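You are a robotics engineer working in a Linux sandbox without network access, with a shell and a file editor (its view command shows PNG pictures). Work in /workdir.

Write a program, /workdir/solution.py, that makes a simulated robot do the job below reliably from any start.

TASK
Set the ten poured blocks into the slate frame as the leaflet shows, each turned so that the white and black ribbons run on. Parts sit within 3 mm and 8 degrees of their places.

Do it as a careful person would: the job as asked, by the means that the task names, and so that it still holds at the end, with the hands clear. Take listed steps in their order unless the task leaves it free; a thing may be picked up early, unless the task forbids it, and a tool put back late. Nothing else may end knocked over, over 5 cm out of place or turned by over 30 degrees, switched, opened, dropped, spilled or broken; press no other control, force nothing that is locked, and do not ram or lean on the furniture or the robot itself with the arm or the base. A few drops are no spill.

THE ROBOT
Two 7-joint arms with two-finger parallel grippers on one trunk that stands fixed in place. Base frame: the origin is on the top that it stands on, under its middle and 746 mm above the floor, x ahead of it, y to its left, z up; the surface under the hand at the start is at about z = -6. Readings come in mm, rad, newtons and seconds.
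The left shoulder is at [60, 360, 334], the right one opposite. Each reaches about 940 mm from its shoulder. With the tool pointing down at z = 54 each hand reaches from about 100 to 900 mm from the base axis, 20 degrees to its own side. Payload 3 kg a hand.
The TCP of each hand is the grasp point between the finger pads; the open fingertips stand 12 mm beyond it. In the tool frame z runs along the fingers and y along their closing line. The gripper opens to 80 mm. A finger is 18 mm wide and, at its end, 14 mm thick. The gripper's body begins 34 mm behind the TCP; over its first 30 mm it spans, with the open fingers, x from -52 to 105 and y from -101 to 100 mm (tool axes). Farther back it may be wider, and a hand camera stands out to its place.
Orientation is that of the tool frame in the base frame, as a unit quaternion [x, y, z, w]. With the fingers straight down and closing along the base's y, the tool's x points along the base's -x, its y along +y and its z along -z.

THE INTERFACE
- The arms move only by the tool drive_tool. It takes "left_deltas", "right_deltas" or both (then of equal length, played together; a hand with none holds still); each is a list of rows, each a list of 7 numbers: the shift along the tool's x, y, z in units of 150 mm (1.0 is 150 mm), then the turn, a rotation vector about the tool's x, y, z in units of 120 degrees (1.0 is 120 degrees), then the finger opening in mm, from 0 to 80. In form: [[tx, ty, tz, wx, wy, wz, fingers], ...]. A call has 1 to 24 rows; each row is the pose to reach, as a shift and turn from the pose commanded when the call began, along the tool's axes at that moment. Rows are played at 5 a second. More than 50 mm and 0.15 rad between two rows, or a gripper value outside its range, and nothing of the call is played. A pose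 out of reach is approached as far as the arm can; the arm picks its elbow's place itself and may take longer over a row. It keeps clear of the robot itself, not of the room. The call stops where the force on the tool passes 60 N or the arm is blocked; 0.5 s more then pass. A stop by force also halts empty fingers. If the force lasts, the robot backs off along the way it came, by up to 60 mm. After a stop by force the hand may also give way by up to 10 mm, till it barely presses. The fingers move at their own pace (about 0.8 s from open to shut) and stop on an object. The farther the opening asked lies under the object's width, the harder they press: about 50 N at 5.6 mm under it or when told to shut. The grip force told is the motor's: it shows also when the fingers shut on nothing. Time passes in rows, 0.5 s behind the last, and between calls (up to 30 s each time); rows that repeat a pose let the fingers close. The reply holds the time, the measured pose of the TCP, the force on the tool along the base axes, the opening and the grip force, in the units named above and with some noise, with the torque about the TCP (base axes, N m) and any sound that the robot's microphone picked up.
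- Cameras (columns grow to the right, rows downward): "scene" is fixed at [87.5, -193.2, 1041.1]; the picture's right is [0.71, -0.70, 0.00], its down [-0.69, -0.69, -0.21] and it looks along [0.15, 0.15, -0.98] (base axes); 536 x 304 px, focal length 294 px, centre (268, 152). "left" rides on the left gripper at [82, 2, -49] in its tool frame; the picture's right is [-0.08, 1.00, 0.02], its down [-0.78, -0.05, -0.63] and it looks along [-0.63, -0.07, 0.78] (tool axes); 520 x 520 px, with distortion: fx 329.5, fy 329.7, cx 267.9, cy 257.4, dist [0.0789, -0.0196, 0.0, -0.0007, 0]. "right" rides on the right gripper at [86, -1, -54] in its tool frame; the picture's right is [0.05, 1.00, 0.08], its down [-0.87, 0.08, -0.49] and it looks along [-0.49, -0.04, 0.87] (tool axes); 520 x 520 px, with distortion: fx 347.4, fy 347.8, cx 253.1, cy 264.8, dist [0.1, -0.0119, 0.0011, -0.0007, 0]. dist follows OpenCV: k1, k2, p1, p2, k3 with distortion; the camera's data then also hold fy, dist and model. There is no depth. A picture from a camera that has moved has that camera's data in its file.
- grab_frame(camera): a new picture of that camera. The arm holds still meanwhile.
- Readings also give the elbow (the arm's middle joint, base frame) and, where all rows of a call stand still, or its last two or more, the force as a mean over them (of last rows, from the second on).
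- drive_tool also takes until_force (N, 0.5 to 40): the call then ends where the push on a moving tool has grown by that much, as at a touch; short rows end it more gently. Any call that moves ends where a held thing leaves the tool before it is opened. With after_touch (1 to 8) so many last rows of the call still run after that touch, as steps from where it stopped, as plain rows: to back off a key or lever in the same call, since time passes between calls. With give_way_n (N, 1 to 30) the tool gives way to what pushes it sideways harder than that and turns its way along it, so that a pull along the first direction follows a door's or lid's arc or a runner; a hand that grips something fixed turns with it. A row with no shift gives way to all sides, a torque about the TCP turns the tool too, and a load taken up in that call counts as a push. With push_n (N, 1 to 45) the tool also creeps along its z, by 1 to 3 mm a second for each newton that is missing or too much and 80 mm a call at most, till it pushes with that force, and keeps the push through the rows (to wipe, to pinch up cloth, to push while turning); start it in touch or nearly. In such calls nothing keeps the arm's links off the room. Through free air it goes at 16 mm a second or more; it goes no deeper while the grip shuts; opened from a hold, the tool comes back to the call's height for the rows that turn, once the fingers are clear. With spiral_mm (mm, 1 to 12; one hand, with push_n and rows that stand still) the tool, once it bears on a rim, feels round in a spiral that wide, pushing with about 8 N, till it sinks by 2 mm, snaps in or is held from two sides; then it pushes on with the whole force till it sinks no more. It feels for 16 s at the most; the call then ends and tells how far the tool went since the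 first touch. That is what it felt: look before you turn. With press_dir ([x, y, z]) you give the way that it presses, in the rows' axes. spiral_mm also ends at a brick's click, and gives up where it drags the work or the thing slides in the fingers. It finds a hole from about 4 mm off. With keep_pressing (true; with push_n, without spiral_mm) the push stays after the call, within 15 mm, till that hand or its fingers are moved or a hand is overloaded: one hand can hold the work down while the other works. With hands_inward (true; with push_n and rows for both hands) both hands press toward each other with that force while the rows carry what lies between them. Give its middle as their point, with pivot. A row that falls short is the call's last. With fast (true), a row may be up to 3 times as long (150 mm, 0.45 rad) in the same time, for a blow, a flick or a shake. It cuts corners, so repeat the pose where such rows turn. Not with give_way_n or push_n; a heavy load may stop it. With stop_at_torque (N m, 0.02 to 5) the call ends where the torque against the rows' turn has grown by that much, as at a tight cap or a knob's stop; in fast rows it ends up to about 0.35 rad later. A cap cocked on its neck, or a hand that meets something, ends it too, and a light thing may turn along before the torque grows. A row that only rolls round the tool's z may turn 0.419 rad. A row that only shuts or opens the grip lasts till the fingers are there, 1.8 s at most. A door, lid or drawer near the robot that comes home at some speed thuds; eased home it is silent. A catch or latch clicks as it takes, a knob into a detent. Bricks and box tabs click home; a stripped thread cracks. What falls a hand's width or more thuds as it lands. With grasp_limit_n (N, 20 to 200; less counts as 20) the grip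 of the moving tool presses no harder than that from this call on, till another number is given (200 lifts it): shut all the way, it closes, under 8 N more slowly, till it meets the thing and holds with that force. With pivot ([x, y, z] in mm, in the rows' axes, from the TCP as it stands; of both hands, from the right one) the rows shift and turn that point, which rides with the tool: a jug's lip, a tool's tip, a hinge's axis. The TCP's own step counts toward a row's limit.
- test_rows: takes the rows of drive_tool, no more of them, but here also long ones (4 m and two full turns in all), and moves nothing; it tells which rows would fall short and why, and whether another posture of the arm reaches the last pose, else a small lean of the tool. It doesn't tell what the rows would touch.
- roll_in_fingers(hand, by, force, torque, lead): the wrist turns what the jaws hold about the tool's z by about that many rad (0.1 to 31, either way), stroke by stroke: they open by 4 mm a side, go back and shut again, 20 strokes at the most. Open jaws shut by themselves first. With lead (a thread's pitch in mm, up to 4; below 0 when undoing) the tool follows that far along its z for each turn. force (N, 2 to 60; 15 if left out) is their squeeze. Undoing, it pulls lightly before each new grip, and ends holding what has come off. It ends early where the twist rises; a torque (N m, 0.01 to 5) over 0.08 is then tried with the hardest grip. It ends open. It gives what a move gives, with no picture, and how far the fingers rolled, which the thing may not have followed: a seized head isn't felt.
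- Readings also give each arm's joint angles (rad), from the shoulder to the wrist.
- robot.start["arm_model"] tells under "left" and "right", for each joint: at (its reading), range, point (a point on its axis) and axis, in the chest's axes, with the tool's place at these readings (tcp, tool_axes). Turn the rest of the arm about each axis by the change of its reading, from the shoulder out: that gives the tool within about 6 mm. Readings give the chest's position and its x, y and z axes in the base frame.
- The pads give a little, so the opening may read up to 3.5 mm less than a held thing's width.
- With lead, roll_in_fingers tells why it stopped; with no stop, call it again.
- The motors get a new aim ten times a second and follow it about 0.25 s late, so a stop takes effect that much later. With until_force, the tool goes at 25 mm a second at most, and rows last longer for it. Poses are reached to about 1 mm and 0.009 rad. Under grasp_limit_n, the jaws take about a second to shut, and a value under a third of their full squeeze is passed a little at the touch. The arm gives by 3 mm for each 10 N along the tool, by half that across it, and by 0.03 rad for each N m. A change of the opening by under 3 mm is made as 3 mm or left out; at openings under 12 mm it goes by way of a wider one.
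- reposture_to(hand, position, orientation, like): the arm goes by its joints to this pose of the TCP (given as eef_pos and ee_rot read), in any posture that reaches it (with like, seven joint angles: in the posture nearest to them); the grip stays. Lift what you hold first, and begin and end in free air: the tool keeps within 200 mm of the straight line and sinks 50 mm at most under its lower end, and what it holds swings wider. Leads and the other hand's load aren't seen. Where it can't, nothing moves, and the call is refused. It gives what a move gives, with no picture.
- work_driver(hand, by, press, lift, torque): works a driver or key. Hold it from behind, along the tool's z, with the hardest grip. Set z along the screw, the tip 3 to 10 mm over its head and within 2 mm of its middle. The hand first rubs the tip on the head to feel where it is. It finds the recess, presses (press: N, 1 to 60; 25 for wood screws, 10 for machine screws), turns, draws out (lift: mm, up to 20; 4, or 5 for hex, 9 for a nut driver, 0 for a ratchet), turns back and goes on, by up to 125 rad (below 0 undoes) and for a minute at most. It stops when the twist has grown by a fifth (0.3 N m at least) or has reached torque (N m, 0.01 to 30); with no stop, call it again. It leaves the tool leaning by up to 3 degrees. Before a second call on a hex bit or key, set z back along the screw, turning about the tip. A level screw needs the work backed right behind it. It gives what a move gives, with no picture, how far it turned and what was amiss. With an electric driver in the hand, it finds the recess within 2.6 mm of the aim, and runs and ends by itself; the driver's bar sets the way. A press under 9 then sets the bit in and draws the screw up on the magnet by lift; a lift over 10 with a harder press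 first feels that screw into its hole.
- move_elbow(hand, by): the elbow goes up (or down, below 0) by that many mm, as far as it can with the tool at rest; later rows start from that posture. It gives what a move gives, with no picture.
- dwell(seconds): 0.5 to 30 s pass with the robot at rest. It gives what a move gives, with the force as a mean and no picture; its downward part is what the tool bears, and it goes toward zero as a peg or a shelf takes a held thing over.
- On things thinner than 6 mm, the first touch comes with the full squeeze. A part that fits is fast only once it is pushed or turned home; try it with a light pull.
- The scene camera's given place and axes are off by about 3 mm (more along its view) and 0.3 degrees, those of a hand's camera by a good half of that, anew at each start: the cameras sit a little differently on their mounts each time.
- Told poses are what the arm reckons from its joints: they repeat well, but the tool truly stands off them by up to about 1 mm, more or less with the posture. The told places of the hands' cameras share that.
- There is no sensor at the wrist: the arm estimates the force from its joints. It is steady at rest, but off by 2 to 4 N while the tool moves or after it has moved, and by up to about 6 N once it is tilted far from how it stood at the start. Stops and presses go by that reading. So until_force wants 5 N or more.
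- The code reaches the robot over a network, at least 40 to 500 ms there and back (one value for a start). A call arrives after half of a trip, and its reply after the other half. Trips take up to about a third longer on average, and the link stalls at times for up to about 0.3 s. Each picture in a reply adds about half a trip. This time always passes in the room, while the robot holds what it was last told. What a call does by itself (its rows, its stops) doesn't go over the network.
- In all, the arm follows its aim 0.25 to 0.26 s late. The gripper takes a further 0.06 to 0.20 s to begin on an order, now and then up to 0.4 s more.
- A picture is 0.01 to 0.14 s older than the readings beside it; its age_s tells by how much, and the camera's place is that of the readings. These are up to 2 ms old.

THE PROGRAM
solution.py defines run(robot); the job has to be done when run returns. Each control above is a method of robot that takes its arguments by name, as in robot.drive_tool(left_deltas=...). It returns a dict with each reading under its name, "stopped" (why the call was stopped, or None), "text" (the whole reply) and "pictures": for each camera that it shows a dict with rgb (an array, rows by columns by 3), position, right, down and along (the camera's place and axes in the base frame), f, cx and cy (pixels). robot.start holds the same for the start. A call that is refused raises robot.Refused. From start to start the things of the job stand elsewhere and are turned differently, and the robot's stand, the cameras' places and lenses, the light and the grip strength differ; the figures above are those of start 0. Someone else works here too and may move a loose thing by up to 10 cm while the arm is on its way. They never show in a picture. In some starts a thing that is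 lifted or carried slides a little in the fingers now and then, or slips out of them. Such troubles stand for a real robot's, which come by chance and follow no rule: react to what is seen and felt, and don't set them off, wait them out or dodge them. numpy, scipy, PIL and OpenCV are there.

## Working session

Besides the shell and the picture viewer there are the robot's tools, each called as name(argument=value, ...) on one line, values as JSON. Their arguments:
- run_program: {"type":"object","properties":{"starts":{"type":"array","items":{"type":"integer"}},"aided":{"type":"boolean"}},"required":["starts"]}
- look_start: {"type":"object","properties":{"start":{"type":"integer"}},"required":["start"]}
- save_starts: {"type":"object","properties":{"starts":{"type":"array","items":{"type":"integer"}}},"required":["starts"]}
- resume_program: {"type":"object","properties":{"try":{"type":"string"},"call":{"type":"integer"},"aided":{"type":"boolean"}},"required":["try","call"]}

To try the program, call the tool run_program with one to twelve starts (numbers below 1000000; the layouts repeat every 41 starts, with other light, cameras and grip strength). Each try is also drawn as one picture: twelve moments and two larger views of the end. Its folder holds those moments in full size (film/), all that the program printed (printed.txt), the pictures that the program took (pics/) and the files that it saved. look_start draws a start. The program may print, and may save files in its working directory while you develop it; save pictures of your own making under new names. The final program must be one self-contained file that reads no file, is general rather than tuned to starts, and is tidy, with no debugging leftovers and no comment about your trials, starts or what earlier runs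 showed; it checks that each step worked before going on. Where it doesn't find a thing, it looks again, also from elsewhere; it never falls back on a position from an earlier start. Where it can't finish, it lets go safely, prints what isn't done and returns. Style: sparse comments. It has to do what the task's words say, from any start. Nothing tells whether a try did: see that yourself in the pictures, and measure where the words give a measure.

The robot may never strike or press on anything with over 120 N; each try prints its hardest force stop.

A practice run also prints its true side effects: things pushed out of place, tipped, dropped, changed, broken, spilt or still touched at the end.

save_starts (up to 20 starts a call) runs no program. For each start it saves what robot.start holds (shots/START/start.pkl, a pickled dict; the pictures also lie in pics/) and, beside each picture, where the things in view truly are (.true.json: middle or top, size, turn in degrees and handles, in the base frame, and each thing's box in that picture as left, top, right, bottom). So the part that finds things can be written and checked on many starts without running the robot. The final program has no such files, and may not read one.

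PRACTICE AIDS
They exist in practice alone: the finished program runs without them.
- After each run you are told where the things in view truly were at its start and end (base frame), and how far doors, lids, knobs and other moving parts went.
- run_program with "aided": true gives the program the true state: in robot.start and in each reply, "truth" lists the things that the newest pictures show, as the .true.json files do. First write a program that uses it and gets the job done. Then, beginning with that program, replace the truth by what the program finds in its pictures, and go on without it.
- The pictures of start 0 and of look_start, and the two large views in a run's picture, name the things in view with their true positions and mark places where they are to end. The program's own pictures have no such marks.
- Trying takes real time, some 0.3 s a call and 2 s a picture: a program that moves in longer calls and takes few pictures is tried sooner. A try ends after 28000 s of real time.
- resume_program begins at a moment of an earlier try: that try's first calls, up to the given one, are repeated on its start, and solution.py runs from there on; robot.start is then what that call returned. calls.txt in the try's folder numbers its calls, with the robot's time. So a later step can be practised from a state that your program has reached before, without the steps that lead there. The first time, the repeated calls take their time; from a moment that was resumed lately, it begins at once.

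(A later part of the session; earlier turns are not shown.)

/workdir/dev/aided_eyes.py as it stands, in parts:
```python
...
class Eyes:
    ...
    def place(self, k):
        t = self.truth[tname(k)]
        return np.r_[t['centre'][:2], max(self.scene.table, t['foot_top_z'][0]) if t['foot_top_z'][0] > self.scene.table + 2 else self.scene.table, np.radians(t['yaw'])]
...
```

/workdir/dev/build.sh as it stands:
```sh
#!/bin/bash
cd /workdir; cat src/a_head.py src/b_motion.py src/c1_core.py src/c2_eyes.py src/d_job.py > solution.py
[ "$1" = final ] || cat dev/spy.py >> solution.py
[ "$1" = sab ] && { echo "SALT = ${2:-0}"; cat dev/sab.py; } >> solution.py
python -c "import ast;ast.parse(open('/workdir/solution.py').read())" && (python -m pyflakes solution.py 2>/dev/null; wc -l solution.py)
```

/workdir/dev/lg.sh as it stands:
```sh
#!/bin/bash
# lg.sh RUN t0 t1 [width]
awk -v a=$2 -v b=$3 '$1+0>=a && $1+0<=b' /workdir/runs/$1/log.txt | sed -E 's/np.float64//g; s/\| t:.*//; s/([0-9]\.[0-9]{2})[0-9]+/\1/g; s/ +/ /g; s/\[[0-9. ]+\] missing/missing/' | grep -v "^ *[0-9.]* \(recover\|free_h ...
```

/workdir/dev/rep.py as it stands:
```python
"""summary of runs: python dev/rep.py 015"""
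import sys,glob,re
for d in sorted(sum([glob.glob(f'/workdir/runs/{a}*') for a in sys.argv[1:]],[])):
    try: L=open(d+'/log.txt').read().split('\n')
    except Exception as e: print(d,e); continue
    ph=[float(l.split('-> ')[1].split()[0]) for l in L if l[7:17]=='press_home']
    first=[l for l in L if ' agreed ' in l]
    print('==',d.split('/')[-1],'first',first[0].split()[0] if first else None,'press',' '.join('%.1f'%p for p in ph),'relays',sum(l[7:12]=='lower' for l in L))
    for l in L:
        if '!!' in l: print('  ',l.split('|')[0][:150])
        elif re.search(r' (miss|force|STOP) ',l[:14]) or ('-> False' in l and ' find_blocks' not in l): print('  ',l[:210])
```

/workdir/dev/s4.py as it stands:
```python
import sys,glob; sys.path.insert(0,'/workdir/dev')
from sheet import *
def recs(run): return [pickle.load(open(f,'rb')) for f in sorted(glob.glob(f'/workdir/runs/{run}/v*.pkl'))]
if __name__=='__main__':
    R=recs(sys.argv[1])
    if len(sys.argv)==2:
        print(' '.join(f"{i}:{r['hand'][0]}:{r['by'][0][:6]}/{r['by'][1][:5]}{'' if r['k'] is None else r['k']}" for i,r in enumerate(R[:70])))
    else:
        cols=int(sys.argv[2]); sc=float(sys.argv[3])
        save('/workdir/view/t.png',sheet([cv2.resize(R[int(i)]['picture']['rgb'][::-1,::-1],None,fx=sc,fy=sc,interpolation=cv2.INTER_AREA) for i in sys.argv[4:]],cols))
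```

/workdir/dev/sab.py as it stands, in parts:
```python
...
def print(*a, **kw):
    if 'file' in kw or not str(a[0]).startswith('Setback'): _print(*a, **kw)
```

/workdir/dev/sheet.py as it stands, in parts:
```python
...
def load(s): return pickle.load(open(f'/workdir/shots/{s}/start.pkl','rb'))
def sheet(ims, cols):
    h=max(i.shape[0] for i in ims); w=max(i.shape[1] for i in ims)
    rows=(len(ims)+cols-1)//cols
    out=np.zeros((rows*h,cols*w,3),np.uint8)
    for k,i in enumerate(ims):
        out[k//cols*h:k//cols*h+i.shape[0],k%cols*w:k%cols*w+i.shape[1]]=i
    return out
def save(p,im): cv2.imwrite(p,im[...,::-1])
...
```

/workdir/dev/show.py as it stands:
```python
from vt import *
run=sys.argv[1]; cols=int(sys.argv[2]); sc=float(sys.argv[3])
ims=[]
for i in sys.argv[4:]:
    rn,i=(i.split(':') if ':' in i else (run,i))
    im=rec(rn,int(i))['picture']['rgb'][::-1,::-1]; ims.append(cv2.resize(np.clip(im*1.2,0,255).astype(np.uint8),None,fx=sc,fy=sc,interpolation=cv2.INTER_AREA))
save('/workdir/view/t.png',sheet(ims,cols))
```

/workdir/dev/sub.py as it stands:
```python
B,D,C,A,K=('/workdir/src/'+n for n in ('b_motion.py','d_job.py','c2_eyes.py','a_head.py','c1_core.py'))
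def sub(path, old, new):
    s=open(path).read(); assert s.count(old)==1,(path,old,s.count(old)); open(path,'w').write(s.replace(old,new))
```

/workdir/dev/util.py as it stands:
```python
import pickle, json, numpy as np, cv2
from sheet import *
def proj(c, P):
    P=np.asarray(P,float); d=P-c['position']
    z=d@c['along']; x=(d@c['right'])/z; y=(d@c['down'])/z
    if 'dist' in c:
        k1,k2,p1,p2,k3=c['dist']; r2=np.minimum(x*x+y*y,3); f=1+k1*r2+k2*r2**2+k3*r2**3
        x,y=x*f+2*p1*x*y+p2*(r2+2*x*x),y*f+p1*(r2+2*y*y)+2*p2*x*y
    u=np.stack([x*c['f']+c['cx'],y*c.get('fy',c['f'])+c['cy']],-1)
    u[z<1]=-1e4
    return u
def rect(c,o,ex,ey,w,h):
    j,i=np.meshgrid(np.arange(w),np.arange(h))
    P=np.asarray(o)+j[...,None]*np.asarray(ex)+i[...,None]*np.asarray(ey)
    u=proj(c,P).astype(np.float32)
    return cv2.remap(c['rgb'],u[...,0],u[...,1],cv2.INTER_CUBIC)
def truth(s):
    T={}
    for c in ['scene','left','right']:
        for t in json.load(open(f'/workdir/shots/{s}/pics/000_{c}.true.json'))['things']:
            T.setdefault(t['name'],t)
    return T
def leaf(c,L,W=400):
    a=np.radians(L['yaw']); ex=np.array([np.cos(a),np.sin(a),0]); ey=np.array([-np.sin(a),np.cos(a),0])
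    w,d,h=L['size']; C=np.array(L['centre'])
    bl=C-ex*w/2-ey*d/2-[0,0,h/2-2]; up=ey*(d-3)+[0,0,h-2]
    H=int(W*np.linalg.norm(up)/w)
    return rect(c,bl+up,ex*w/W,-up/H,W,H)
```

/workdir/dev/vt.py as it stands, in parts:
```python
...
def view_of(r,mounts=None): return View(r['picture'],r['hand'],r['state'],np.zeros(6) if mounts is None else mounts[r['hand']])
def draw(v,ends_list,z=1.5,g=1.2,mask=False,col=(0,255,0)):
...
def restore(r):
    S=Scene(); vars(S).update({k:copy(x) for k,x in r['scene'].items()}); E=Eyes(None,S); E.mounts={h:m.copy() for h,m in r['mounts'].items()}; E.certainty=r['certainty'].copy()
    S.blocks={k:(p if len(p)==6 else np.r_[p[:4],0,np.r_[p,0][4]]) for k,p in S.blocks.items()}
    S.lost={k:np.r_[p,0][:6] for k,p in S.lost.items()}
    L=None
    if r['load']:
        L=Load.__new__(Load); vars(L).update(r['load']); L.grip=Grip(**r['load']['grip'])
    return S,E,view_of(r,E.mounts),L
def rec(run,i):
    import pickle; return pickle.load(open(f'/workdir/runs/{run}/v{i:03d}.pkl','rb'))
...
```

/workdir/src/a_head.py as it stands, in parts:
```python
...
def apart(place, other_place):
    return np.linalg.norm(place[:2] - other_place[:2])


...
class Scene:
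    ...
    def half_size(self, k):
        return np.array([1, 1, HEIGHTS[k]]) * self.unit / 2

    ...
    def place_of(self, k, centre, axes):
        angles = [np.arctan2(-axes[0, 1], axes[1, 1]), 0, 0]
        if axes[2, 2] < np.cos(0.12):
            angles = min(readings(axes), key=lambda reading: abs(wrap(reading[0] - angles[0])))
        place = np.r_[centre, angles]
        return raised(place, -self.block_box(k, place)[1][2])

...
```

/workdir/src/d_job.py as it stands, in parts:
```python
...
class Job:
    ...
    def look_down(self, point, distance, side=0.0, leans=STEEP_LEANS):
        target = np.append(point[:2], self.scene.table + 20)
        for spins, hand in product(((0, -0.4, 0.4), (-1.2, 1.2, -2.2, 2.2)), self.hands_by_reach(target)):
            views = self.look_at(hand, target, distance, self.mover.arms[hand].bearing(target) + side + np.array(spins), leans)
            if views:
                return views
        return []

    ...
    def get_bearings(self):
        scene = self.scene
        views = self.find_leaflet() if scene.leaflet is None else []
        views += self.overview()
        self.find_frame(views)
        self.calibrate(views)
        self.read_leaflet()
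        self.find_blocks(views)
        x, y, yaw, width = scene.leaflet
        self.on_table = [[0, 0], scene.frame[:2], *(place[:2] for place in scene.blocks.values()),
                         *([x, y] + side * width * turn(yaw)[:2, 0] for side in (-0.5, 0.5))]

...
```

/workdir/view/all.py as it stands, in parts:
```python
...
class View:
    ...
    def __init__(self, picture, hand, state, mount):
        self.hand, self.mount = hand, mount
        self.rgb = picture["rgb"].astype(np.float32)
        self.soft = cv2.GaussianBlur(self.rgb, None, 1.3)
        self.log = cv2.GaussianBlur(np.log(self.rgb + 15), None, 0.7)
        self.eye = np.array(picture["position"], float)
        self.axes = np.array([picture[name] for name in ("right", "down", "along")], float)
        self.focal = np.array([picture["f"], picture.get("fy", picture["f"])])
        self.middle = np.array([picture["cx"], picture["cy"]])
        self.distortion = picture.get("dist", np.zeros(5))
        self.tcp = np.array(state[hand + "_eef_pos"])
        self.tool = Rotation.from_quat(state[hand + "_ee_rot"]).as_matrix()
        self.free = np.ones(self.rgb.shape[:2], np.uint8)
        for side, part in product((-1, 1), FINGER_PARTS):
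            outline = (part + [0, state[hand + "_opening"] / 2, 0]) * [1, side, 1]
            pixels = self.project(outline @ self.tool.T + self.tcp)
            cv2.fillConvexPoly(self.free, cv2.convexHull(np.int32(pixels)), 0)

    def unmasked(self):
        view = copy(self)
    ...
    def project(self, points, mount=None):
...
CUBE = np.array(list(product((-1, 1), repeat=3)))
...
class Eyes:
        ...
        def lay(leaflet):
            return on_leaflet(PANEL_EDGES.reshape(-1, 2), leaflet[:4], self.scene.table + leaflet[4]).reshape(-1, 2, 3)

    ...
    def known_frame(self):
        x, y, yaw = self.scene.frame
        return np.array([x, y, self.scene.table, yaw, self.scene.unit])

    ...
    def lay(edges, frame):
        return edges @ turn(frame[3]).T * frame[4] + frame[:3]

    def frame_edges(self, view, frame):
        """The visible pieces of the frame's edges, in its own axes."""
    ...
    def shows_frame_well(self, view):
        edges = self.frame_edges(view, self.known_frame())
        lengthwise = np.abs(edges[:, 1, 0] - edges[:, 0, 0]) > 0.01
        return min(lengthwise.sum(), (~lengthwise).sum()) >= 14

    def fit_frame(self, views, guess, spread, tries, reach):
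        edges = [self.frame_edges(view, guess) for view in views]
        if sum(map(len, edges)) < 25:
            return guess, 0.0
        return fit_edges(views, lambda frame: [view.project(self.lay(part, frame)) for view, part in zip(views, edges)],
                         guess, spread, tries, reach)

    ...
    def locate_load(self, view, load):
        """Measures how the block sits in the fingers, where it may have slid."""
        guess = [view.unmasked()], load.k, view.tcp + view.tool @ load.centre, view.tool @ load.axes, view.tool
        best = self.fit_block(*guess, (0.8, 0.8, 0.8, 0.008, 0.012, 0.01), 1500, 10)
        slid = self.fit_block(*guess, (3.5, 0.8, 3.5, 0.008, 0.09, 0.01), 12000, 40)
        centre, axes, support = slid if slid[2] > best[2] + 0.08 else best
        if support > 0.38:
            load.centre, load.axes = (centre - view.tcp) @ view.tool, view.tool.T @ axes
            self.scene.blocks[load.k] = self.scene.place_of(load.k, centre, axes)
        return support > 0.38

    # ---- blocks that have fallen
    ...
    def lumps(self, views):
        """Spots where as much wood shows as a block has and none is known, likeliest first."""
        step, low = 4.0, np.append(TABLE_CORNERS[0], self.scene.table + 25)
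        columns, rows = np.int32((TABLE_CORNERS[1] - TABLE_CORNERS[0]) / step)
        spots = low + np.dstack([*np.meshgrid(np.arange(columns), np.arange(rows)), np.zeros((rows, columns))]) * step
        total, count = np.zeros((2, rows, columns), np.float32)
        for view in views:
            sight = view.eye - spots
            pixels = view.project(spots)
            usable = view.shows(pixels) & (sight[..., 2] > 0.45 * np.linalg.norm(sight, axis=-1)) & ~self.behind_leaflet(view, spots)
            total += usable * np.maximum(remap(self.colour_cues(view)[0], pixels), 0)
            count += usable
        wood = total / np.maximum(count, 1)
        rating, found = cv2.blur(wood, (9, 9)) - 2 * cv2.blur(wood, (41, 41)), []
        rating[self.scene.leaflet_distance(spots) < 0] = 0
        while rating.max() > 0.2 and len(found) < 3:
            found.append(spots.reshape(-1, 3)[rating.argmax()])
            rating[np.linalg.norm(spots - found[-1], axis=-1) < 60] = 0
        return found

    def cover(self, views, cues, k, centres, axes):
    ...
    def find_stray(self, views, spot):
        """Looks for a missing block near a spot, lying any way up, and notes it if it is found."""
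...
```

```bash
cd /workdir; dev/lg.sh 027_start27 80 110 190 | grep -v find_blocks | cut -c1-200; echo; dev/lg.sh 027_start31 385 520 190 | grep -v find_blocks| cut -c1-200
```

```text
 83.3 locate_block [v16 7] -> True S[0.65 0.65] [408.12 236.13 -4.9 -0.92 0. 0. ]err[-0.88 1.13 -1.23 -0.45] tilt0
 91.8 !! pick block 7 was not caught 
 97.9 track_frame [[v17 v18]] -> True S[0.79 0.79] [397.93 -25.22 275.83 -4.66 44.33] err[-1.07 -0.22 -0.19]
 97.9 agreed -> T(63 right [1, 0, 0, False] 58 False) 
 104.5 locate_block [v19 7] -> True S[0.51 0.52] [336.99 201.05 -5.11 -0.85 0. 0. ]err[-0.01 0.05 -1.44 0.44] tilt0

 390.5 pick [5 T(43 right [0, 0, 0, False] 57 False)] -> True 
 397.2 locate_load [v41 L(5 [ 0.42 0.35 15.48] [-0.15 -0.57 0.02])] -> True S[0.59 0.60 0.60 0.60] err[-0.49 0. -1.28 -0.17] tilt0
 397.2 track_frame [[v41]] -> True S[0.89 0.89] [428.37 171.61 210.88 -2.56 42.54] err[ 0.37 -0.39 -0.14]
 403.0 press_home [right [418.14 187.61 38.16 -2.6 0.01]] -> 0.84 [-0.34 -0.11 0.84 -0. 0. ][-0.5, -2.2, 0.0]
 405.9 locate_block [v42 5] -> True S[0.49 0.50 0.74 0.75 0.72 0.73 0.56 0.54] [418.91 187.86 7.82 -2.61 0. 0. ]err[-0.09 -0.14 -1.89 -0.38] tilt0
 405.9 track_frame [[v42]] -> True S[0.92 0.92] [428.35 171.51 210.89 -2.61 42.54] err[ 0.35 -0.49 -0.12]
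 405.9 confirm [5 right] -> None 
 411.9 agreed -> None 
 411.9 agreed -> T(76 left [3, 0, 0, False] 57 False) 
 426.6 locate_block [v43 1] -> True S[0.70 0.71] [494.32 470.39 -3.14 0.09 0. 0. ]err[ 0.32 -1.61 -1.85 0.13] tilt0
 434.1 pick [1 T(76 left [3, 0, 0, False] 57 False)] -> True 
 441.4 locate_load [v44 L(1 [ 0.54 -0.01 16.68] [-0.02 -0.09 0.42])] -> True S[0.64 0.65 0.65 0.65] err[-0.31 0.01 -2.08 -0.4 ] tilt0
 441.4 track_frame [[v44]] -> True S[0.77 0.77] [427.83 172.03 210.7 -3.13 42.54] err[-0.17 0.03 -0.31]
 447.8 press_home [left [503.78 239.43 38.8 2.11 0. ]] -> 0.60 [ 0.12 -0.33 0.6 -0. 0. ][-1.3, -2.5, -0.3]
 450.6 locate_block [v45 1] -> True S[0.66 0.65 0.64 0.66 0.52 0.50 0.76 0.74] [504.28 237.99 7.94 -2.59 0. 0. ]err[-0.72 -0.01 -1.76 0.62] tilt0
 450.6 track_frame [[v45]] -> True S[0.80 0.80] [427.78 171.84 210.89 -3.19 42.54] err[-0.22 -0.16 -0.12]
 450.6 confirm [1 left] -> None 
 461.7 agreed -> None 
 461.7 !! work no block that is due can be found and reached 
 461.7 track_frame [[v46 v47]] -> True S[0.84 0.84] [428.44 171.52 210.83 -2.65 42.54] err[ 0.44 -0.48 -0.19]
 461.7 lumps [[v46 v47]] -> [[196. -84. 22.35]] S[] 
 461.7 search_at [[973.39 367.45 26.7 0.83 -0.22 2.87]] -> [] 
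 481.7 lumps [[v48]] -> [] S[] 
 485.4 lumps [[v48 v49]] -> [] S[] 
 490.3 lumps [[v48 v49 v50]] -> [] S[] 
 490.3 find_stray [[v48 v49 v50] [ 183.62 -109.33 -2.65 1.22 0. 0. ]] -> True S[0.61 0.62 0.62 0.62 0.62 0.62 0.61 0.62] 2:[ 184.49 -110.39 -2.75 1.19 0. 0. ] err[ 0.49 -0.39 -1.45 -0.85] ti
 490.3 search_at [[ 186.46 -103.66 -2.65 1.05 0. 0. ]] -> [[ 183.62 -109.33 -2.65 1.22 0. 0. ] [ 183.62 -112.17 -2.65 1.22 0. 0. ] [ 183.62 -112.17 -2.65 1.22 0. 0. ]] 
 502.2 agreed -> T(68 left [3, 0, 0, False] 57 False) 
 506.4 locate_block [v51 2] -> True S[0.69 0.70] [ 185.17 -110.67 -2.85 1.2 0. 0. ]err[ 1.17 -0.67 -1.55 -0.32] tilt0
 513.9 pick [2 T(68 left [3, 0, 0, False] 57 False)] -> True 
```

```bash
cd /workdir; dev/lg.sh 027_start31 30 72 250 | cut -c1-250; grep -n " find_blocks" runs/027_start31/log.txt | head -3 | cut -c1-250; cd dev; python show.py 027_start31 4 0.6 0 1 2 3 9 10 11 12
```

```text
 44.9 calibrate [[v0 v1 v2 v3 v4 v5 v6 v7 v8 v9 v10]] -> True S[0.92 0.92 0.92 0.92 0.87 0.87 0.87 0.87] [427.97 171.44 211. -2.63 42.54] err[-0.03 -0.56 -0.01][array([-1.58, -0.99, 0.85, -0.56, -0.2 , 0.93]), array([ 0.06, 3.62, 1.73, -0.8 , -0.41, 
 51.3 read_leaflet [v11] -> True S[0.70 0.69] 
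 51.3 find_blocks [[v0 v1 v2 v3 v4 v5 v6 v7 v8 v9 v10]] -> S[0.79 0.79 0.79 0.79 0.70 0.70 0.81 0.81] missing [2]
 51.3 lumps [[v0 v1 v2 v3 v4 v5 v6 v7 v8 v9 v10]] -> [[916. 420. 22.37] [196. -84. 22.37]] S[] 
 64.4 find_blocks [[v12]] -> S[] missing [2]
 64.4 lumps [[v12]] -> [] S[] 
 69.8 find_blocks [[v12]] -> S[] missing [2]
 69.8 lumps [[v12]] -> [] S[] 
 69.8 find_blocks [[v12]] -> S[] missing [2]
 69.8 lumps [[v12]] -> [] S[] 
 69.8 find_stray [[v12] [916. 420. 22.37]] -> True S[0.12 0.11 0.16 0.15 0.51 0.52 0.54 0.43] 2:[973.39 367.45 26.7 0.83 -0.22 2.87] err[789.39 477.45 37.27 -21.2 ] tilt0
 69.8 search_at [[916. 420. 22.37]] -> [] 
 69.8 find_blocks [[]] -> S[] missing []
 69.8 agreed -> T(52 right [3, 0.3, 0, False] 57 False) 
5:  51.3 find_blocks [[v0 v1 v2 v3 v4 v5 v6 v7 v8 v9 v10]] ->  S[0.79 0.79 0.79 0.79 0.70 0.70 0.81 0.81] [0.87 0.88 0.   0.88 0.93 0.93 0.91 0.92 0.86 0.86] missing [2]
7:  64.4 find_blocks [[v12]] ->  S[] [0.87 0.88 0.   0.88 0.93 0.93 0.91 0.92 0.86 0.86] missing [2]
9:  69.8 find_blocks [[v12]] ->  S[] [0.87 0.88 0.   0.88 0.93 0.93 0.91 0.92 0.86 0.86] missing [2]
```

View /workdir/view/t.png

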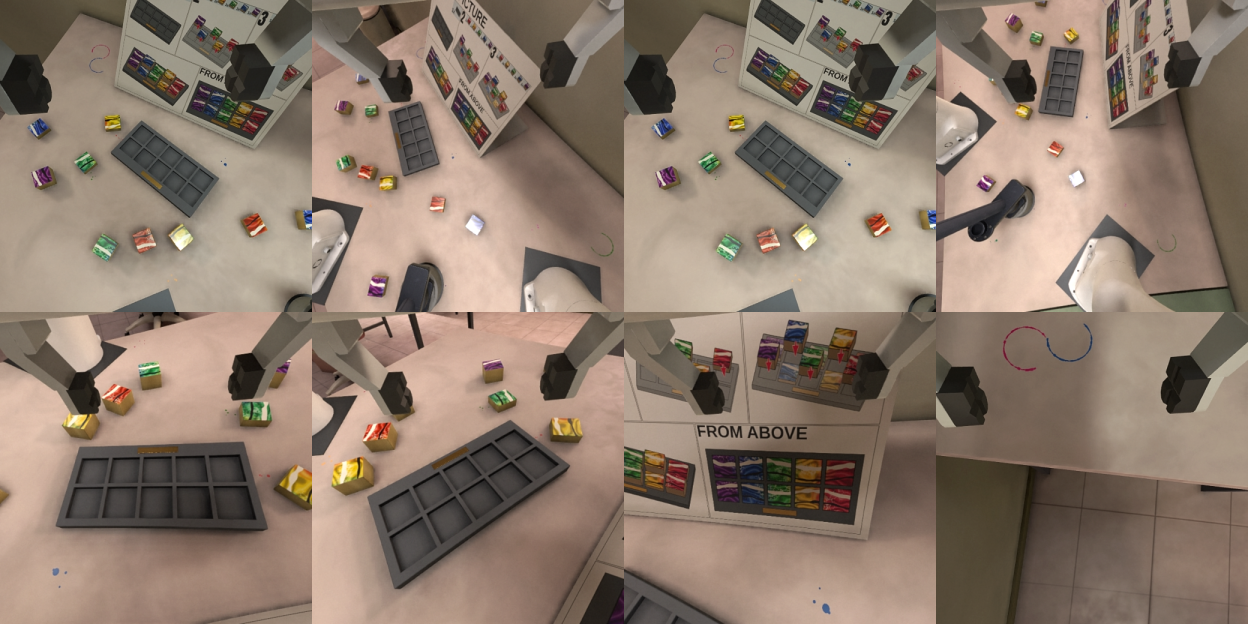

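```bash
cd /workdir/dev; python - <<'E'
from sub import *
sub(D, '''        if views:
            self.eyes.find_stray(views, spot)
''', '''        if near:
            self.eyes.find_stray(views, spot)
''')
sub(C, '''        """Spots where as much wood shows as a block has and none is known, likeliest first."""''', '''        """Spots where as much wood shows as a block has and none is known, nearest to the frame first."""''')
sub(C, '''            rating[np.linalg.norm(spots - found[-1], axis=-1) < 60] = 0
        return found
''', '''            rating[np.linalg.norm(spots - found[-1], axis=-1) < 60] = 0
        return sorted(found, key=lambda spot: apart(spot, self.scene.frame))
''')
sub(D, '''        self.on_table = [[0, 0], scene.frame[:2], *(place[:2] for place in scene.blocks.values()),
''', '''        self.on_table = [[0, 0], scene.frame[:2], *(place[:2] for k, place in scene.blocks.items() if self.eyes.certainty[k]),
''')
E
cd ..; dev/build.sh
```

```text
1959 solution.py
```

run_program(starts=[36,37,39,46,51,58], aided=true)

```text
start 36: the program ran to its end; ended at 359 s after 245 calls; force stops 0; side effects: none; picture: runs/028_start36/film.png
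truly, at the start (base frame, mm): slate frame middle [361.0, -68.0, 4.0], turned -90.0 degrees; low purple block middle [202.0, 151.0, 3.0], turned -161.0 degrees; tall purple block middle [154.0, -216.0, 10.0], turned -12.0 degrees; tall blue block middle [428.0, 170.0, 10.0], turned 57.0 degrees; low blue block middle [268.0, -343.0, 3.0], turned 4.0 degrees; low green block middle [456.0, -304.0, 3.0], turned -84.0 degrees; tall green block middle [301.0, 148.0, 10.0], turned 56.0 degrees; tall yellow block middle [371.0, -339.0, 10.0], turned 141.0 degrees; low yellow block middle [547.0, 267.0, 3.0], turned -48.0 degrees; low red block middle [429.0, -463.0, 3.0], turned 133.0 degrees; tall red block middle [170.0, -67.0, 10.0], turned 58.0 degrees; leaflet middle [670.0, -101.0, 117.0], turned -93.0 degrees
truly, at the end (base frame, mm): slate frame middle [361.0, -68.0, 4.0], turned -90.0 degrees; low purple block middle [394.0, 35.0, 14.0], turned -90.0 degrees; tall purple block middle [342.0, 35.0, 21.0], turned -90.0 degrees; tall blue block middle [393.0, -16.0, 21.0], turned -90.0 degrees; low blue block middle [342.0, -16.0, 14.0], turned -91.0 degrees; low green block middle [393.0, -68.0, 14.0], turned -90.0 degrees; tall green block middle [342.0, -67.0, 21.0], turned -90.0 degrees; tall yellow block middle [394.0, -119.0, 21.0], turned -90.0 degrees; low yellow block middle [342.0, -120.0, 14.0], turned -90.0 degrees; low red block middle [394.0, -170.0, 14.0], turned -90.0 degrees; tall red block middle [342.0, -171.0, 21.0], turned -90.0 degrees
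All ten blocks sit in the frame as the leaflet shows.
t 359 cpu 20 pics 46

start 37: the program ran to its end; ended at 405 s after 273 calls; force stops 0; side effects: none; picture: runs/028_start37/film.png
truly, at the start (base frame, mm): slate frame middle [408.0, 11.0, 3.0], turned -86.0 degrees; low purple block middle [272.0, -95.0, 2.0], turned -150.0 degrees; tall purple block middle [159.0, 0.0, 10.0], turned -106.0 degrees; tall blue block middle [304.0, -308.0, 10.0], turned -4.0 degrees; low blue block middle [607.0, -245.0, 2.0], turned -115.0 degrees; low green block middle [235.0, 68.0, 2.0], turned -114.0 degrees; tall green block middle [470.0, -213.0, 10.0], turned -104.0 degrees; tall yellow block middle [307.0, 232.0, 10.0], turned 179.0 degrees; low yellow block middle [284.0, -236.0, 2.0], turned 84.0 degrees; low red block middle [62.0, 93.0, 2.0], turned 12.0 degrees; tall red block middle [516.0, 332.0, 10.0], turned 46.0 degrees; leaflet middle [601.0, 94.0, 116.0], turned -86.0 degrees
truly, at the end (base frame, mm): slate frame middle [408.0, 11.0, 3.0], turned -86.0 degrees; low purple block middle [433.0, 120.0, 13.0], turned -86.0 degrees; tall purple block middle [380.0, 116.0, 21.0], turned -86.0 degrees; tall blue block middle [437.0, 67.0, 21.0], turned -86.0 degrees; low blue block middle [384.0, 64.0, 13.0], turned -86.0 degrees; low green block middle [441.0, 14.0, 13.0], turned -86.0 degrees; tall green block middle [387.0, 10.0, 21.0], turned -86.0 degrees; tall yellow block middle [445.0, -40.0, 21.0], turned -86.0 degrees; low yellow block middle [393.0, -43.0, 13.0], turned -86.0 degrees; low red block middle [450.0, -93.0, 13.0], turned -86.0 degrees; tall red block middle [396.0, -97.0, 21.0], turned -86.0 degrees
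Setback: the left hand fell short: stopped in row 8 (left hand): the held thing left the tool; the commanded pose is now the measured one
All ten blocks sit in the frame as the leaflet shows.
t 405 cpu 25 pics 53

start 39: the program ran to its end; ended at 410 s after 253 calls; force stops 0; side effects: none; picture: runs/028_start39/film.png
truly, at the start (base frame, mm): slate frame middle [412.0, 34.0, 6.0], turned -46.0 degrees; low purple block middle [482.0, 184.0, 6.0], turned -87.0 degrees; tall purple block middle [433.0, -234.0, 13.0], turned -76.0 degrees; tall blue block middle [236.0, -389.0, 13.0], turned 114.0 degrees; low blue block middle [453.0, -399.0, 6.0], turned -17.0 degrees; low green block middle [366.0, 271.0, 6.0], turned -94.0 degrees; tall green block middle [384.0, 355.0, 13.0], turned 3.0 degrees; tall yellow block middle [335.0, -269.0, 13.0], turned 4.0 degrees; low yellow block middle [96.0, -88.0, 6.0], turned 168.0 degrees; low red block middle [181.0, 103.0, 6.0], turned 85.0 degrees; tall red block middle [186.0, 257.0, 13.0], turned -94.0 degrees; leaflet middle [677.0, 0.0, 119.0], turned -95.0 degrees
truly, at the end (base frame, mm): slate frame middle [413.0, 34.0, 6.0], turned -46.0 degrees; low purple block middle [359.0, 140.0, 17.0], turned -46.0 degrees; tall purple block middle [318.0, 100.0, 25.0], turned -46.0 degrees; tall blue block middle [398.0, 99.0, 25.0], turned -46.0 degrees; low blue block middle [358.0, 60.0, 17.0], turned -46.0 degrees; low green block middle [439.0, 59.0, 17.0], turned -45.0 degrees; tall green block middle [398.0, 19.0, 25.0], turned -46.0 degrees; tall yellow block middle [477.0, 19.0, 25.0], turned -46.0 degrees; low yellow block middle [437.0, -20.0, 17.0], turned -45.0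 degrees; low red block middle [517.0, -22.0, 17.0], turned -46.0 degrees; tall red block middle [476.0, -61.0, 25.0], turned -45.0 degrees
All ten blocks sit in the frame as the leaflet shows.
t 409 cpu 21 pics 47

start 46: the program ran to its end; ended at 429 s after 303 calls; force stops 0; side effects: none; picture: runs/028_start46/film.png
truly, at the start (base frame, mm): slate frame middle [354.0, 60.0, 5.0], turned -84.0 degrees; low purple block middle [294.0, 248.0, 5.0], turned -94.0 degrees; tall purple block middle [450.0, -252.0, 12.0], turned 95.0 degrees; tall blue block middle [206.0, 51.0, 12.0], turned -144.0 degrees; low blue block middle [351.0, -243.0, 5.0], turned 33.0 degrees; low green block middle [195.0, 266.0, 5.0], turned 86.0 degrees; tall green block middle [232.0, 481.0, 12.0], turned 97.0 degrees; tall yellow block middle [448.0, 270.0, 12.0], turned 74.0 degrees; low yellow block middle [250.0, -45.0, 5.0], turned 72.0 degrees; low red block middle [455.0, 154.0, 5.0], turned 11.0 degrees; tall red block middle [334.0, -175.0, 12.0], turned -71.0 degrees; leaflet middle [650.0, 81.0, 137.0], turned -84.0 degrees
truly, at the end (base frame, mm): slate frame middle [354.0, 61.0, 5.0], turned -84.0 degrees; low purple block middle [375.0, 169.0, 15.0], turned -84.0 degrees; tall purple block middle [324.0, 163.0, 23.0], turned -84.0 degrees; tall blue block middle [382.0, 117.0, 23.0], turned -83.0 degrees; low blue block middle [329.0, 111.0, 15.0], turned -83.0 degrees; low green block middle [387.0, 65.0, 15.0], turned -84.0 degrees; tall green block middle [335.0, 59.0, 23.0], turned -83.0 degrees; tall yellow block middle [393.0, 12.0, 23.0], turned -84.0 degrees; low yellow block middle [341.0, 6.0, 15.0], turned -83.0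 degrees; low red block middle [399.0, -41.0, 15.0], turned -83.0 degrees; tall red block middle [347.0, -46.0, 23.0], turned -84.0 degrees
All ten blocks sit in the frame as the leaflet shows.
t 429 cpu 26 pics 56

start 51: the program ran to its end; ended at 467 s after 307 calls; force stops 0; side effects: none; picture: runs/028_start51/film.png
truly, at the start (base frame, mm): slate frame middle [339.0, 66.0, 5.0], turned -87.0 degrees; low purple block middle [444.0, -146.0, 4.0], turned 101.0 degrees; tall purple block middle [448.0, 301.0, 12.0], turned 90.0 degrees; tall blue block middle [311.0, 455.0, 12.0], turned -99.0 degrees; low blue block middle [468.0, 140.0, 4.0], turned 48.0 degrees; low green block middle [135.0, 255.0, 4.0], turned 168.0 degrees; tall green block middle [202.0, -25.0, 12.0], turned -31.0 degrees; tall yellow block middle [190.0, 86.0, 12.0], turned 127.0 degrees; low yellow block middle [234.0, -292.0, 4.0], turned 72.0 degrees; low red block middle [353.0, 334.0, 4.0], turned 16.0 degrees; tall red block middle [228.0, -161.0, 12.0], turned 1.0 degrees; leaflet middle [624.0, 79.0, 134.0], turned -87.0 degrees
truly, at the end (base frame, mm): slate frame middle [339.0, 66.0, 5.0], turned -87.0 degrees; low purple block middle [371.0, 185.0, 16.0], turned -87.0 degrees; tall purple block middle [313.0, 182.0, 24.0], turned -87.0 degrees; tall blue block middle [374.0, 126.0, 24.0], turned -87.0 degrees; low blue block middle [315.0, 124.0, 16.0], turned -88.0 degrees; low green block middle [375.0, 67.0, 16.0], turned -87.0 degrees; tall green block middle [318.0, 66.0, 24.0], turned -87.0 degrees; tall yellow block middle [378.0, 10.0, 24.0], turned -87.0 degrees; low yellow block middle [320.0, 7.0, 16.0], turned -87.0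 degrees; low red block middle [381.0, -49.0, 16.0], turned -88.0 degrees; tall red block middle [323.0, -51.0, 24.0], turned -88.0 degrees
Setback: the frame is not where it was
All ten blocks sit in the frame as the leaflet shows.
t 466 cpu 24 pics 55

start 58: the program ran to its end; ended at 458 s after 292 calls; force stops 0; side effects: none; picture: runs/028_start58/film.png
truly, at the start (base frame, mm): slate frame middle [296.0, 62.0, 4.0], turned 58.0 degrees; low purple block middle [98.0, -127.0, 3.0], turned 4.0 degrees; tall purple block middle [579.0, 336.0, 11.0], turned -31.0 degrees; tall blue block middle [410.0, -17.0, 11.0], turned 149.0 degrees; low blue block middle [454.0, 440.0, 3.0], turned 54.0 degrees; low green block middle [742.0, 236.0, 3.0], turned 144.0 degrees; tall green block middle [523.0, 273.0, 11.0], turned -116.0 degrees; tall yellow block middle [134.0, 139.0, 11.0], turned -53.0 degrees; low yellow block middle [269.0, -152.0, 3.0], turned -100.0 degrees; low red block middle [568.0, 104.0, 3.0], turned -27.0 degrees; tall red block middle [463.0, 213.0, 11.0], turned -101.0 degrees; leaflet middle [569.0, -110.0, 122.0], turned -135.0 degrees
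truly, at the end (base frame, mm): slate frame middle [296.0, 62.0, 4.0], turned 58.0 degrees; low purple block middle [211.0, -10.0, 14.0], turned 58.0 degrees; tall purple block middle [256.0, -39.0, 21.0], turned 58.0 degrees; tall blue block middle [240.0, 35.0, 21.0], turned 58.0 degrees; low blue block middle [284.0, 6.0, 14.0], turned 57.0 degrees; low green block middle [268.0, 80.0, 14.0], turned 58.0 degrees; tall green block middle [313.0, 52.0, 21.0], turned 58.0 degrees; tall yellow block middle [296.0, 125.0, 21.0], turned 58.0 degrees; low yellow block middle [341.0, 97.0, 14.0], turned 58.0 degrees; low red block middle [324.0, 170.0, 14.0], turned 58.0 degrees; tall red block middle [370.0, 142.0, 21.0], turned 58.0 degrees
Setback: the left hand fell short: stopped in row 6 (left hand): the held thing left the tool; the commanded pose is now the measured one
Setback: the right hand fell short: stopped in row 1 (right hand): the held thing left the tool; the commanded pose is now the measured one
All ten blocks sit in the frame as the leaflet shows.
t 458 cpu 31 pics 58
```

```bash
cd /workdir; python dev/rep.py 028 | cut -c1-200
```

```text
== 028_start36 first 48.7 press 2.1 1.5 2.2 1.9 1.6 0.6 0.4 0.5 0.5 0.5 relays 0
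     77.1 pick [7 T(65 left [1, 0, 0, False] 58 False)] -> False  
== 028_start37 first 61.2 press 1.8 0.9 1.0 0.4 1.0 0.8 0.5 0.7 1.4 1.6 relays 0
    105.8 STOP 73 drive_tool drive<drive<move<carry stopped in row 8 (left hand): the held thing left the tool; the commanded pose is now the measured one []
    107.9 force left move carry stopped in row 8 (left hand): the held thing left the tool; the commanded pose is now the measured one [ 316.   -179.7    70.1    -2.56    0.  ] [0.9, 0.0, 0.5] [ 0.58 
    107.9 !! work the left hand fell short: stopped in row 8 (left hand): the held thing left the tool; the commanded pose is now the measured one 
== 028_start39 first 59.5 press 0.5 1.8 1.5 1.2 1.4 0.9 1.3 1.2 1.0 0.6 relays 1
    126.3 miss right drive move [365.92 270.32  76.28   1.53   0.  ] [ 5.38 -1.22 -0.58 -0.45  0.15] [ 0.64  0.92  0.59  1.53 -0.61  0.89 -0.08] [-0.8, 1.0, -0.4]
    127.6 miss right drive move [365.92 270.32  76.28   1.53   0.  ] [ 5.38 -1.22 -0.68 -0.45  0.15] [ 0.64  0.92  0.59  1.53 -0.61  0.89 -0.08] [-0.7, 1.0, -0.2]
== 028_start46 first 47.0 press 1.3 5.5 2.1 0.5 0.9 1.3 1.0 0.5 1.1 1.0 0.7 relays 1
     52.1 locate_block [v13 8] -> False S[0.11 0.11] [456.16 155.63  -6.39   0.2    0.     0.  ]err[-18.84  87.63  -2.61  -1.46] tilt0
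     52.1 pick [8 T(54 right [0, 0, 0, False] 59 False)] -> False  
    247.8 miss right drive move [450.33 271.25  82.63  -0.27   0.  ] [ 4.07 -1.55  0.17 -0.15 -0.34] [ 0.65  1.    0.52  1.29 -0.53  0.98  1.53] [0.1, 0.4, -0.8]
    248.8 miss right drive move [450.33 271.25  82.63  -0.27   0.  ] [ 3.87 -1.45  0.17 -0.15 -0.34] [ 0.65  1.    0.52  1.29 -0.53  0.98  1.53] [0.2, 0.5, -0.6]
== 028_start51 first 57.1 press 2.2 0.9 1.0 1.3 0.5 0.7 1.5 0.5 1.1 1.8 relays 2
    147.3 miss right drive move [151.87 250.86  71.94  -0.2    0.85] [ 3.53 -0.96 -2.44 -0.27 -0.13] [0.59 0.89 0.72 1.84 0.41 0.81 1.04] [0.2, -1.5, -1.5]
    148.4 miss right drive move [151.87 250.86  71.94  -0.2    0.85] [ 3.43 -1.06 -2.54 -0.27 -0.13] [0.59 0.89 0.72 1.84 0.41 0.81 1.04] [0.3, -1.4, -1.5]
    409.9 track_frame [[v44 v45]] -> False S[0.54 0.54] [338.1   65.23 272.87  -7.32  49.93] err[-0.9  -0.77 -0.15]
    409.9 !! work the frame is not where it was 
== 028_start58 first 57.2 press 1.9 0.5 1.4 0.8 0.9 0.6 0.9 1.4 0.5 0.7 relays 0
    193.2 STOP 127 drive_tool drive<drive<move<carry stopped in row 6 (left hand): the held thing left the tool; the commanded pose is now the measured one []
    195.4 force left move carry stopped in row 6 (left hand): the held thing left the tool; the commanded pose is now the measured one [170.5  -55.7   71.7   -0.92   0.3 ] [-0.4, -0.6, 0.7] [ 0.76  0.
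    195.4 !! work the left hand fell short: stopped in row 6 (left hand): the held thing left the tool; the commanded pose is now the measured one 
    283.5 STOP 186 drive_tool drive<drive<move<carry stopped in row 1 (right hand): the held thing left the tool; the commanded pose is now the measured one []
    284.5 force right move carry stopped in row 1 (right hand): the held thing left the tool; the commanded pose is now the measured one [138.8  138.9   81.2    0.68  -0.  ] [0.1, -0.4, -0.5] [ 0.79  
    284.5 !! work the right hand fell short: stopped in row 1 (right hand): the held thing left the tool; the commanded pose is now the measured one 
    312.9 miss right drive move [155.54 108.94  81.16   2.12   0.  ] [-1.64 -3.24 -3.46  0.06  0.42] [ 0.92  0.33  0.41  2.46 -0.33  0.41 -0.51] [1.0, 0.1, 1.0]
    314.1 miss right drive move [155.54 108.94  81.16   2.12   0.  ] [-1.24 -3.54 -3.76  0.    0.42] [ 0.92  0.33  0.41  2.46 -0.33  0.41 -0.51] [1.1, -0.1, 0.7]
```

```bash
cd /workdir; dev/lg.sh 028_start51 395 467 200 | grep -v find_blocks | cut -c1-170; cd dev; python - <<'E'
from vt import *
ims=[]
for i in (44,45):
    r=rec('028_start51',i); S,E,v,L=restore(r); E.locate_load(v,L); f=E.known_frame(); e=E.frame_edges(v,f)
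    fr,s=E.fit_frame([v],f,np.array([1.2, 1.2, 0.7, 0.008, 0]), 800, 8); print(len(e),fr-f,s,E.shows_frame_well(v))
    ims.append(draw(v,[v.project(E.lay(e,f))],z=1.3))
save('/workdir/view/t.png',sheet(ims,2))
E
```

```text
 396.1 locate_block [v43 1] -> True S[0.69 0.70] [448.75 301.14 -8.54 1.58 0. 0. ]err[ 0.75 0.14 -2.59 0.58] tilt0
 402.6 pick [1 T(46 right [3, 0, 0, False] 64 False)] -> True 
 408.6 locate_load [v44 L(1 [ 0.2 0.12 16.35] [-0.01 -0.08 0.4 ])] -> True S[0.66 0.66 0.65 0.65] err[-0.59 -0.11 -1.35 -0.65] tilt0
 409.9 locate_load [v45 L(1 [ 0.09 0.17 16.79] [0.14 1.04 0.24])] -> True S[0.73 0.74 0.73 0.73] err[-0.76 -0.2 -1.89 -0.16] tilt0
 409.9 track_frame [[v44 v45]] -> False S[0.54 0.54] [338.1 65.23 272.87 -7.32 49.93] err[-0.9 -0.77 -0.15]
 409.9 !! work the frame is not where it was 
 413.6 locate_load [v46 L(1 [ 0.08 0.08 16.71] [0.15 1.12 0.45])] -> True S[0.71 0.71 0.71 0.71] err[-0.88 -0.15 -2.11 0.31] tilt0
 420.5 lower [[360. 300. -7.32 4.76 0. 0. ]] -> None 
 420.5 set_down [[360. 300. -7.32 4.76 0. 0. ]] -> None 
 432.4 track_frame [[v47 v48]] -> True S[0.86 0.86] [337.7 67.69 272.78 -7.04 49.93] err[-1.3 1.69 -0.24]
 432.4 agreed -> T(25 right [1, 0, 0, False] 64 False) 
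 438.1 locate_block [v49 1] -> True S[0.68 0.69] [362.1 299.8 -9.8 -1.52 0. 0. ]err[ 1.1 -0.2 -3.85 0.17] tilt0
 444.4 pick [1 T(25 right [1, 0, 0, False] 64 False)] -> True 
 445.7 locate_load [v50 L(1 [ 0.66 -0.14 14.53] [-0.04 -0.08 -0.61])] -> True S[0.77 0.77 0.77 0.77] err[ 0.39 -0.6 -1.23 0.36] tilt1
 445.7 track_frame [[v50]] -> True S[0.72 0.72] [340.78 65.99 272.94 -7.89 49.93] err[ 1.78 -0.01 -0.08]
 450.0 press_home [right [313.64 181.92 36.28 0.04 0. ]] -> 1.82 [ 0.46 -0.42 1.82 0. 0. ][-2.6, -0.6, 1.3]
 452.4 locate_block [v51 1] -> True S[0.74 0.74 0.76 0.76 0.47 0.49 0.73 0.74] [312.48 181.68 4.93 -1.52 0. 0. ]err[-0.52 -0.32 -1.13 0.02] tilt0
 452.4 track_frame [[v51]] -> True S[0.82 0.82] [340.42 66.12 272.67 -8.45 49.93] err[ 1.42 0.12 -0.35]
 452.4 confirm [1 right] -> None 
 454.6 track_frame [[v52]] -> True S[0.97 0.97] [339.53 65.34 272.59 -8.75 49.93] err[ 0.53 -0.66 -0.43]
 458.6 track_frame [[v53]] -> True S[0.98 0.98] [339.7 66.25 272.8 -8.55 49.93] err[ 0.7 0.25 -0.22]
 463.1 track_frame [[v54]] -> True S[0.97 0.97] [339. 66.16 272.49 -8.56 49.93] err[-0. 0.16 -0.53]
 466.5 inspect [] -> None {0, 1, 2, 3, 4, 5, 6, 7, 8, 9}
 466.5 work [] -> None 
23 [0. 0. 0. 0. 0.] 0.0 False
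59 [ 0.5   0.77 -1.45 -0.    0.  ] 0.8111865049291676 True
```

View /workdir/view/t.png

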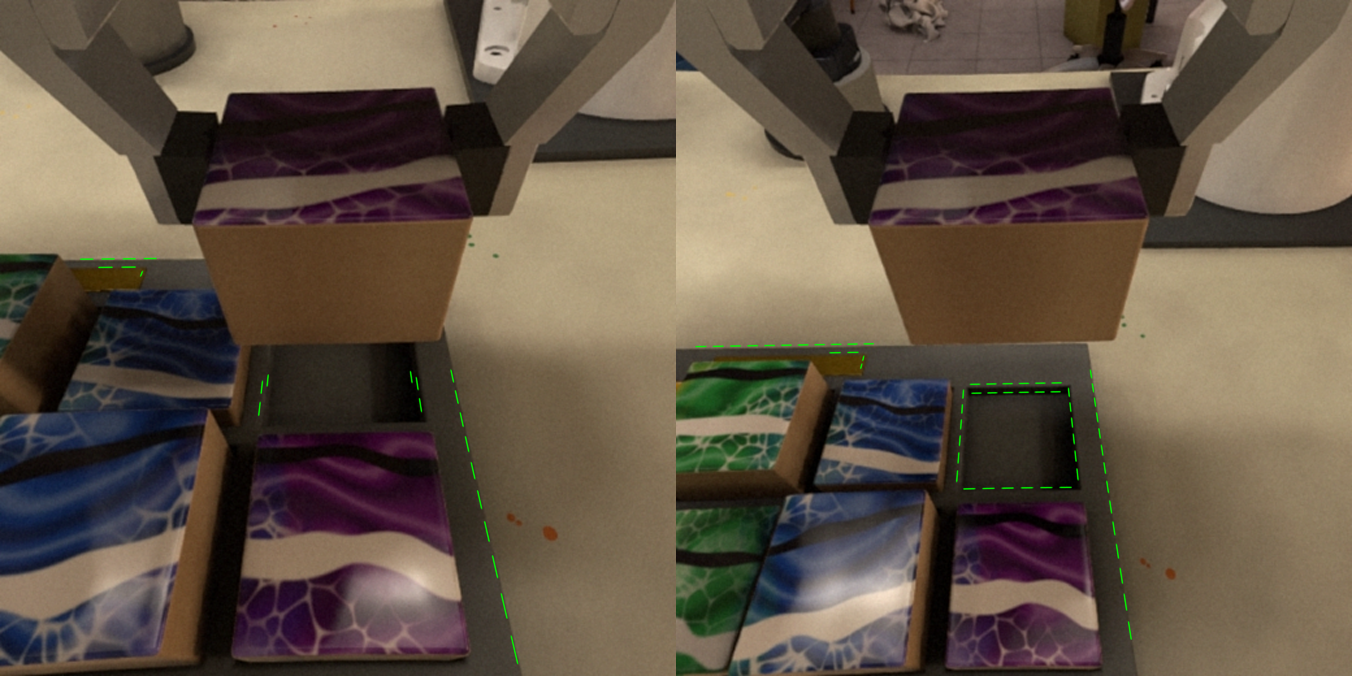

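```bash
cd /workdir/dev; grep calibrate ../runs/028_start51/log.txt | cut -c100-400; python - <<'E'
from vt import *
r=rec('028_start51',45); S,E,v,L=restore(r); E.locate_load(v,L); f=E.known_frame()
v0=view_of(rec('028_start51',44),E.mounts)
print([len(E.frame_edges(x,f)) for x in (v0,v)])
for sp in ([1.2, 1.2, 0.7, 0.008, 0],[2,2,2,0.01,0],[2,2,2,0.01,.5]):
    for vs in ([v0],[v],[v0,v]):
        fr,s=E.fit_frame(vs,f,np.array(sp), 800, 8); print(len(vs),fr-f,s)
E
```

```text
0.85 0.86] [338.74  65.92 272.8   -8.02  49.93] err[-0.26 -0.08 -0.22][array([-0.85, -0.8 ,  1.55,  2.66,  1.3 ,  2.27]), array([-0.38,  1.99,  1.78, -0.52,  1.17,  0.21])]
[69, 59]
1 [-0.12  0.92 -0.55 -0.01  0.  ] 0.4341704870214352
1 [ 0.5   0.77 -1.45 -0.    0.  ] 0.8111865049291676
2 [ 0.74  0.88 -0.85 -0.    0.  ] 0.5412618510386962
1 [-0.67  1.   -1.03 -0.01  0.  ] 0.4487953626426697
1 [-0.9   1.12 -3.45 -0.01  0.  ] 0.8479994772721339
2 [ 0.63  0.93 -1.1  -0.    0.  ] 0.5425540175822248
1 [-0.6   1.11 -0.89 -0.01 -0.04] 0.44922597761073285
1 [-0.65  1.99 -2.28 -0.01 -0.35] 0.8498706671137293
2 [ 1.13  3.62  2.25 -0.   -1.1 ] 0.6175882565912556
```

```bash
cd /workdir/dev; python - <<'E'
from sub import *
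sub(K, '''            pixels = self.project(outline @ self.tool.T + self.tcp)
            cv2.fillConvexPoly(self.free, cv2.convexHull(np.int32(pixels)), 0)

''', '''            self.mask(outline @ self.tool.T + self.tcp)

    def mask(self, solid):
        cv2.fillConvexPoly(self.free, cv2.convexHull(np.int32(self.project(solid))), 0)

''')
sub(C, '''            self.scene.blocks[load.k] = self.scene.place_of(load.k, centre, axes)
''', '''            self.scene.blocks[load.k] = self.scene.place_of(load.k, centre, axes)
            view.mask(centre + (CUBE * (self.scene.half_size(load.k) + 1)) @ axes.T)
''')
E
python - <<'E'
from vt import *
r=rec('028_start51',44); S,E,v0,L=restore(r); E.locate_load(v0,L); f=E.known_frame()
v=view_of(rec('028_start51',45),E.mounts); E.locate_load(v,L)
print([len(E.frame_edges(x,f)) for x in (v0,v)])
for sp in ([1.2, 1.2, 0.7, 0.008, 0],):
    for vs in ([v0],[v],[v0,v]):
        fr,s=E.fit_frame(vs,f,np.array(sp), 800, 8); print(len(vs),fr-f,s)
E
cd ..; grep -h "track_frame \[\[v[0-9]* v[0-9]*\]\]" runs/02[678]*/log.txt | cut -c1-70 | head -40
```

```text
[27, 59]
1 [-0.12  0.89 -0.53 -0.01  0.  ] 0.7915397476541431
1 [ 0.5   0.77 -1.45 -0.    0.  ] 0.8111865049291676
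2 [ 0.76  0.86 -0.92 -0.    0.  ] 0.713505807627005
 296.1 track_frame [[v35 v36]] -> True S[0.61 0.61] [360.65 -26.63 277
 333.6 track_frame [[v39 v40]] -> True S[0.72 0.72] [360.22 -26.84 277
 302.6 track_frame [[v35 v36]] -> True S[0.71 0.71] [379.47  73.93 135
 115.0 track_frame [[v15 v16]] -> True S[0.82 0.82] [386.79 264.   143
 392.4 track_frame [[v39 v40]] -> True S[0.62 0.62] [386.82 263.25 143
 474.1 track_frame [[v46 v47]] -> True S[0.72 0.72] [386.86 263.92 143
 337.8 track_frame [[v41 v42]] -> True S[0.73 0.73] [376.67 -45.22 269
 177.6 track_frame [[v22 v23]] -> True S[0.80 0.80] [377.91 -11.04 193
 326.4 track_frame [[v37 v38]] -> True S[0.77 0.77] [377.32 -10.95 193
 424.2 track_frame [[v41 v42]] -> True S[0.70 0.70] [388.37 119.74 266
  97.9 track_frame [[v17 v18]] -> True S[0.79 0.79] [397.93 -25.22 275
 303.7 track_frame [[v38 v39]] -> True S[0.63 0.63] [399.01 -25.03 275
 340.4 track_frame [[v42 v43]] -> True S[0.75 0.75] [398.84 -24.61 275
 395.0 track_frame [[v41 v42]] -> True S[0.76 0.76] [398.13   9.15 271
 288.9 track_frame [[v37 v38]] -> True S[0.68 0.68] [383.64 190.49 228
 320.6 track_frame [[v41 v42]] -> True S[0.67 0.67] [383.59 190.27 228
 313.6 track_frame [[v35 v36]] -> True S[0.78 0.78] [347.07  64.59 267
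 425.6 track_frame [[v47 v48]] -> True S[0.69 0.69] [347.76  64.46 267
 461.7 track_frame [[v46 v47]] -> True S[0.84 0.84] [428.44 171.52 210
 330.2 track_frame [[v40 v41]] -> True S[0.89 0.89] [ 339.64 -104.49  
 111.7 track_frame [[v18 v19]] -> True S[0.84 0.84] [407.24  11.36 273
 382.0 track_frame [[v48 v49]] -> True S[0.78 0.78] [407.42  11.49 274
 355.5 track_frame [[v40 v41]] -> True S[0.66 0.66] [411.44  34.16 314
 359.7 track_frame [[v47 v48]] -> True S[0.63 0.63] [354.49  61.43 276
 390.8 track_frame [[v51 v52]] -> True S[0.59 0.59] [354.46  60.64 276
 409.9 track_frame [[v44 v45]] -> False S[0.54 0.54] [338.1   65.23 27
 432.4 track_frame [[v47 v48]] -> True S[0.86 0.86] [337.7   67.69 272
 199.3 track_frame [[v26 v27]] -> True S[0.76 0.76] [295.99  62.89  57
 288.6 track_frame [[v38 v39]] -> True S[0.76 0.76] [296.25  62.71  57
 361.9 track_frame [[v47 v48]] -> True S[0.71 0.71] [296.36  61.79  57
 399.3 track_frame [[v51 v52]] -> True S[0.74 0.74] [296.67  62.02  57
```

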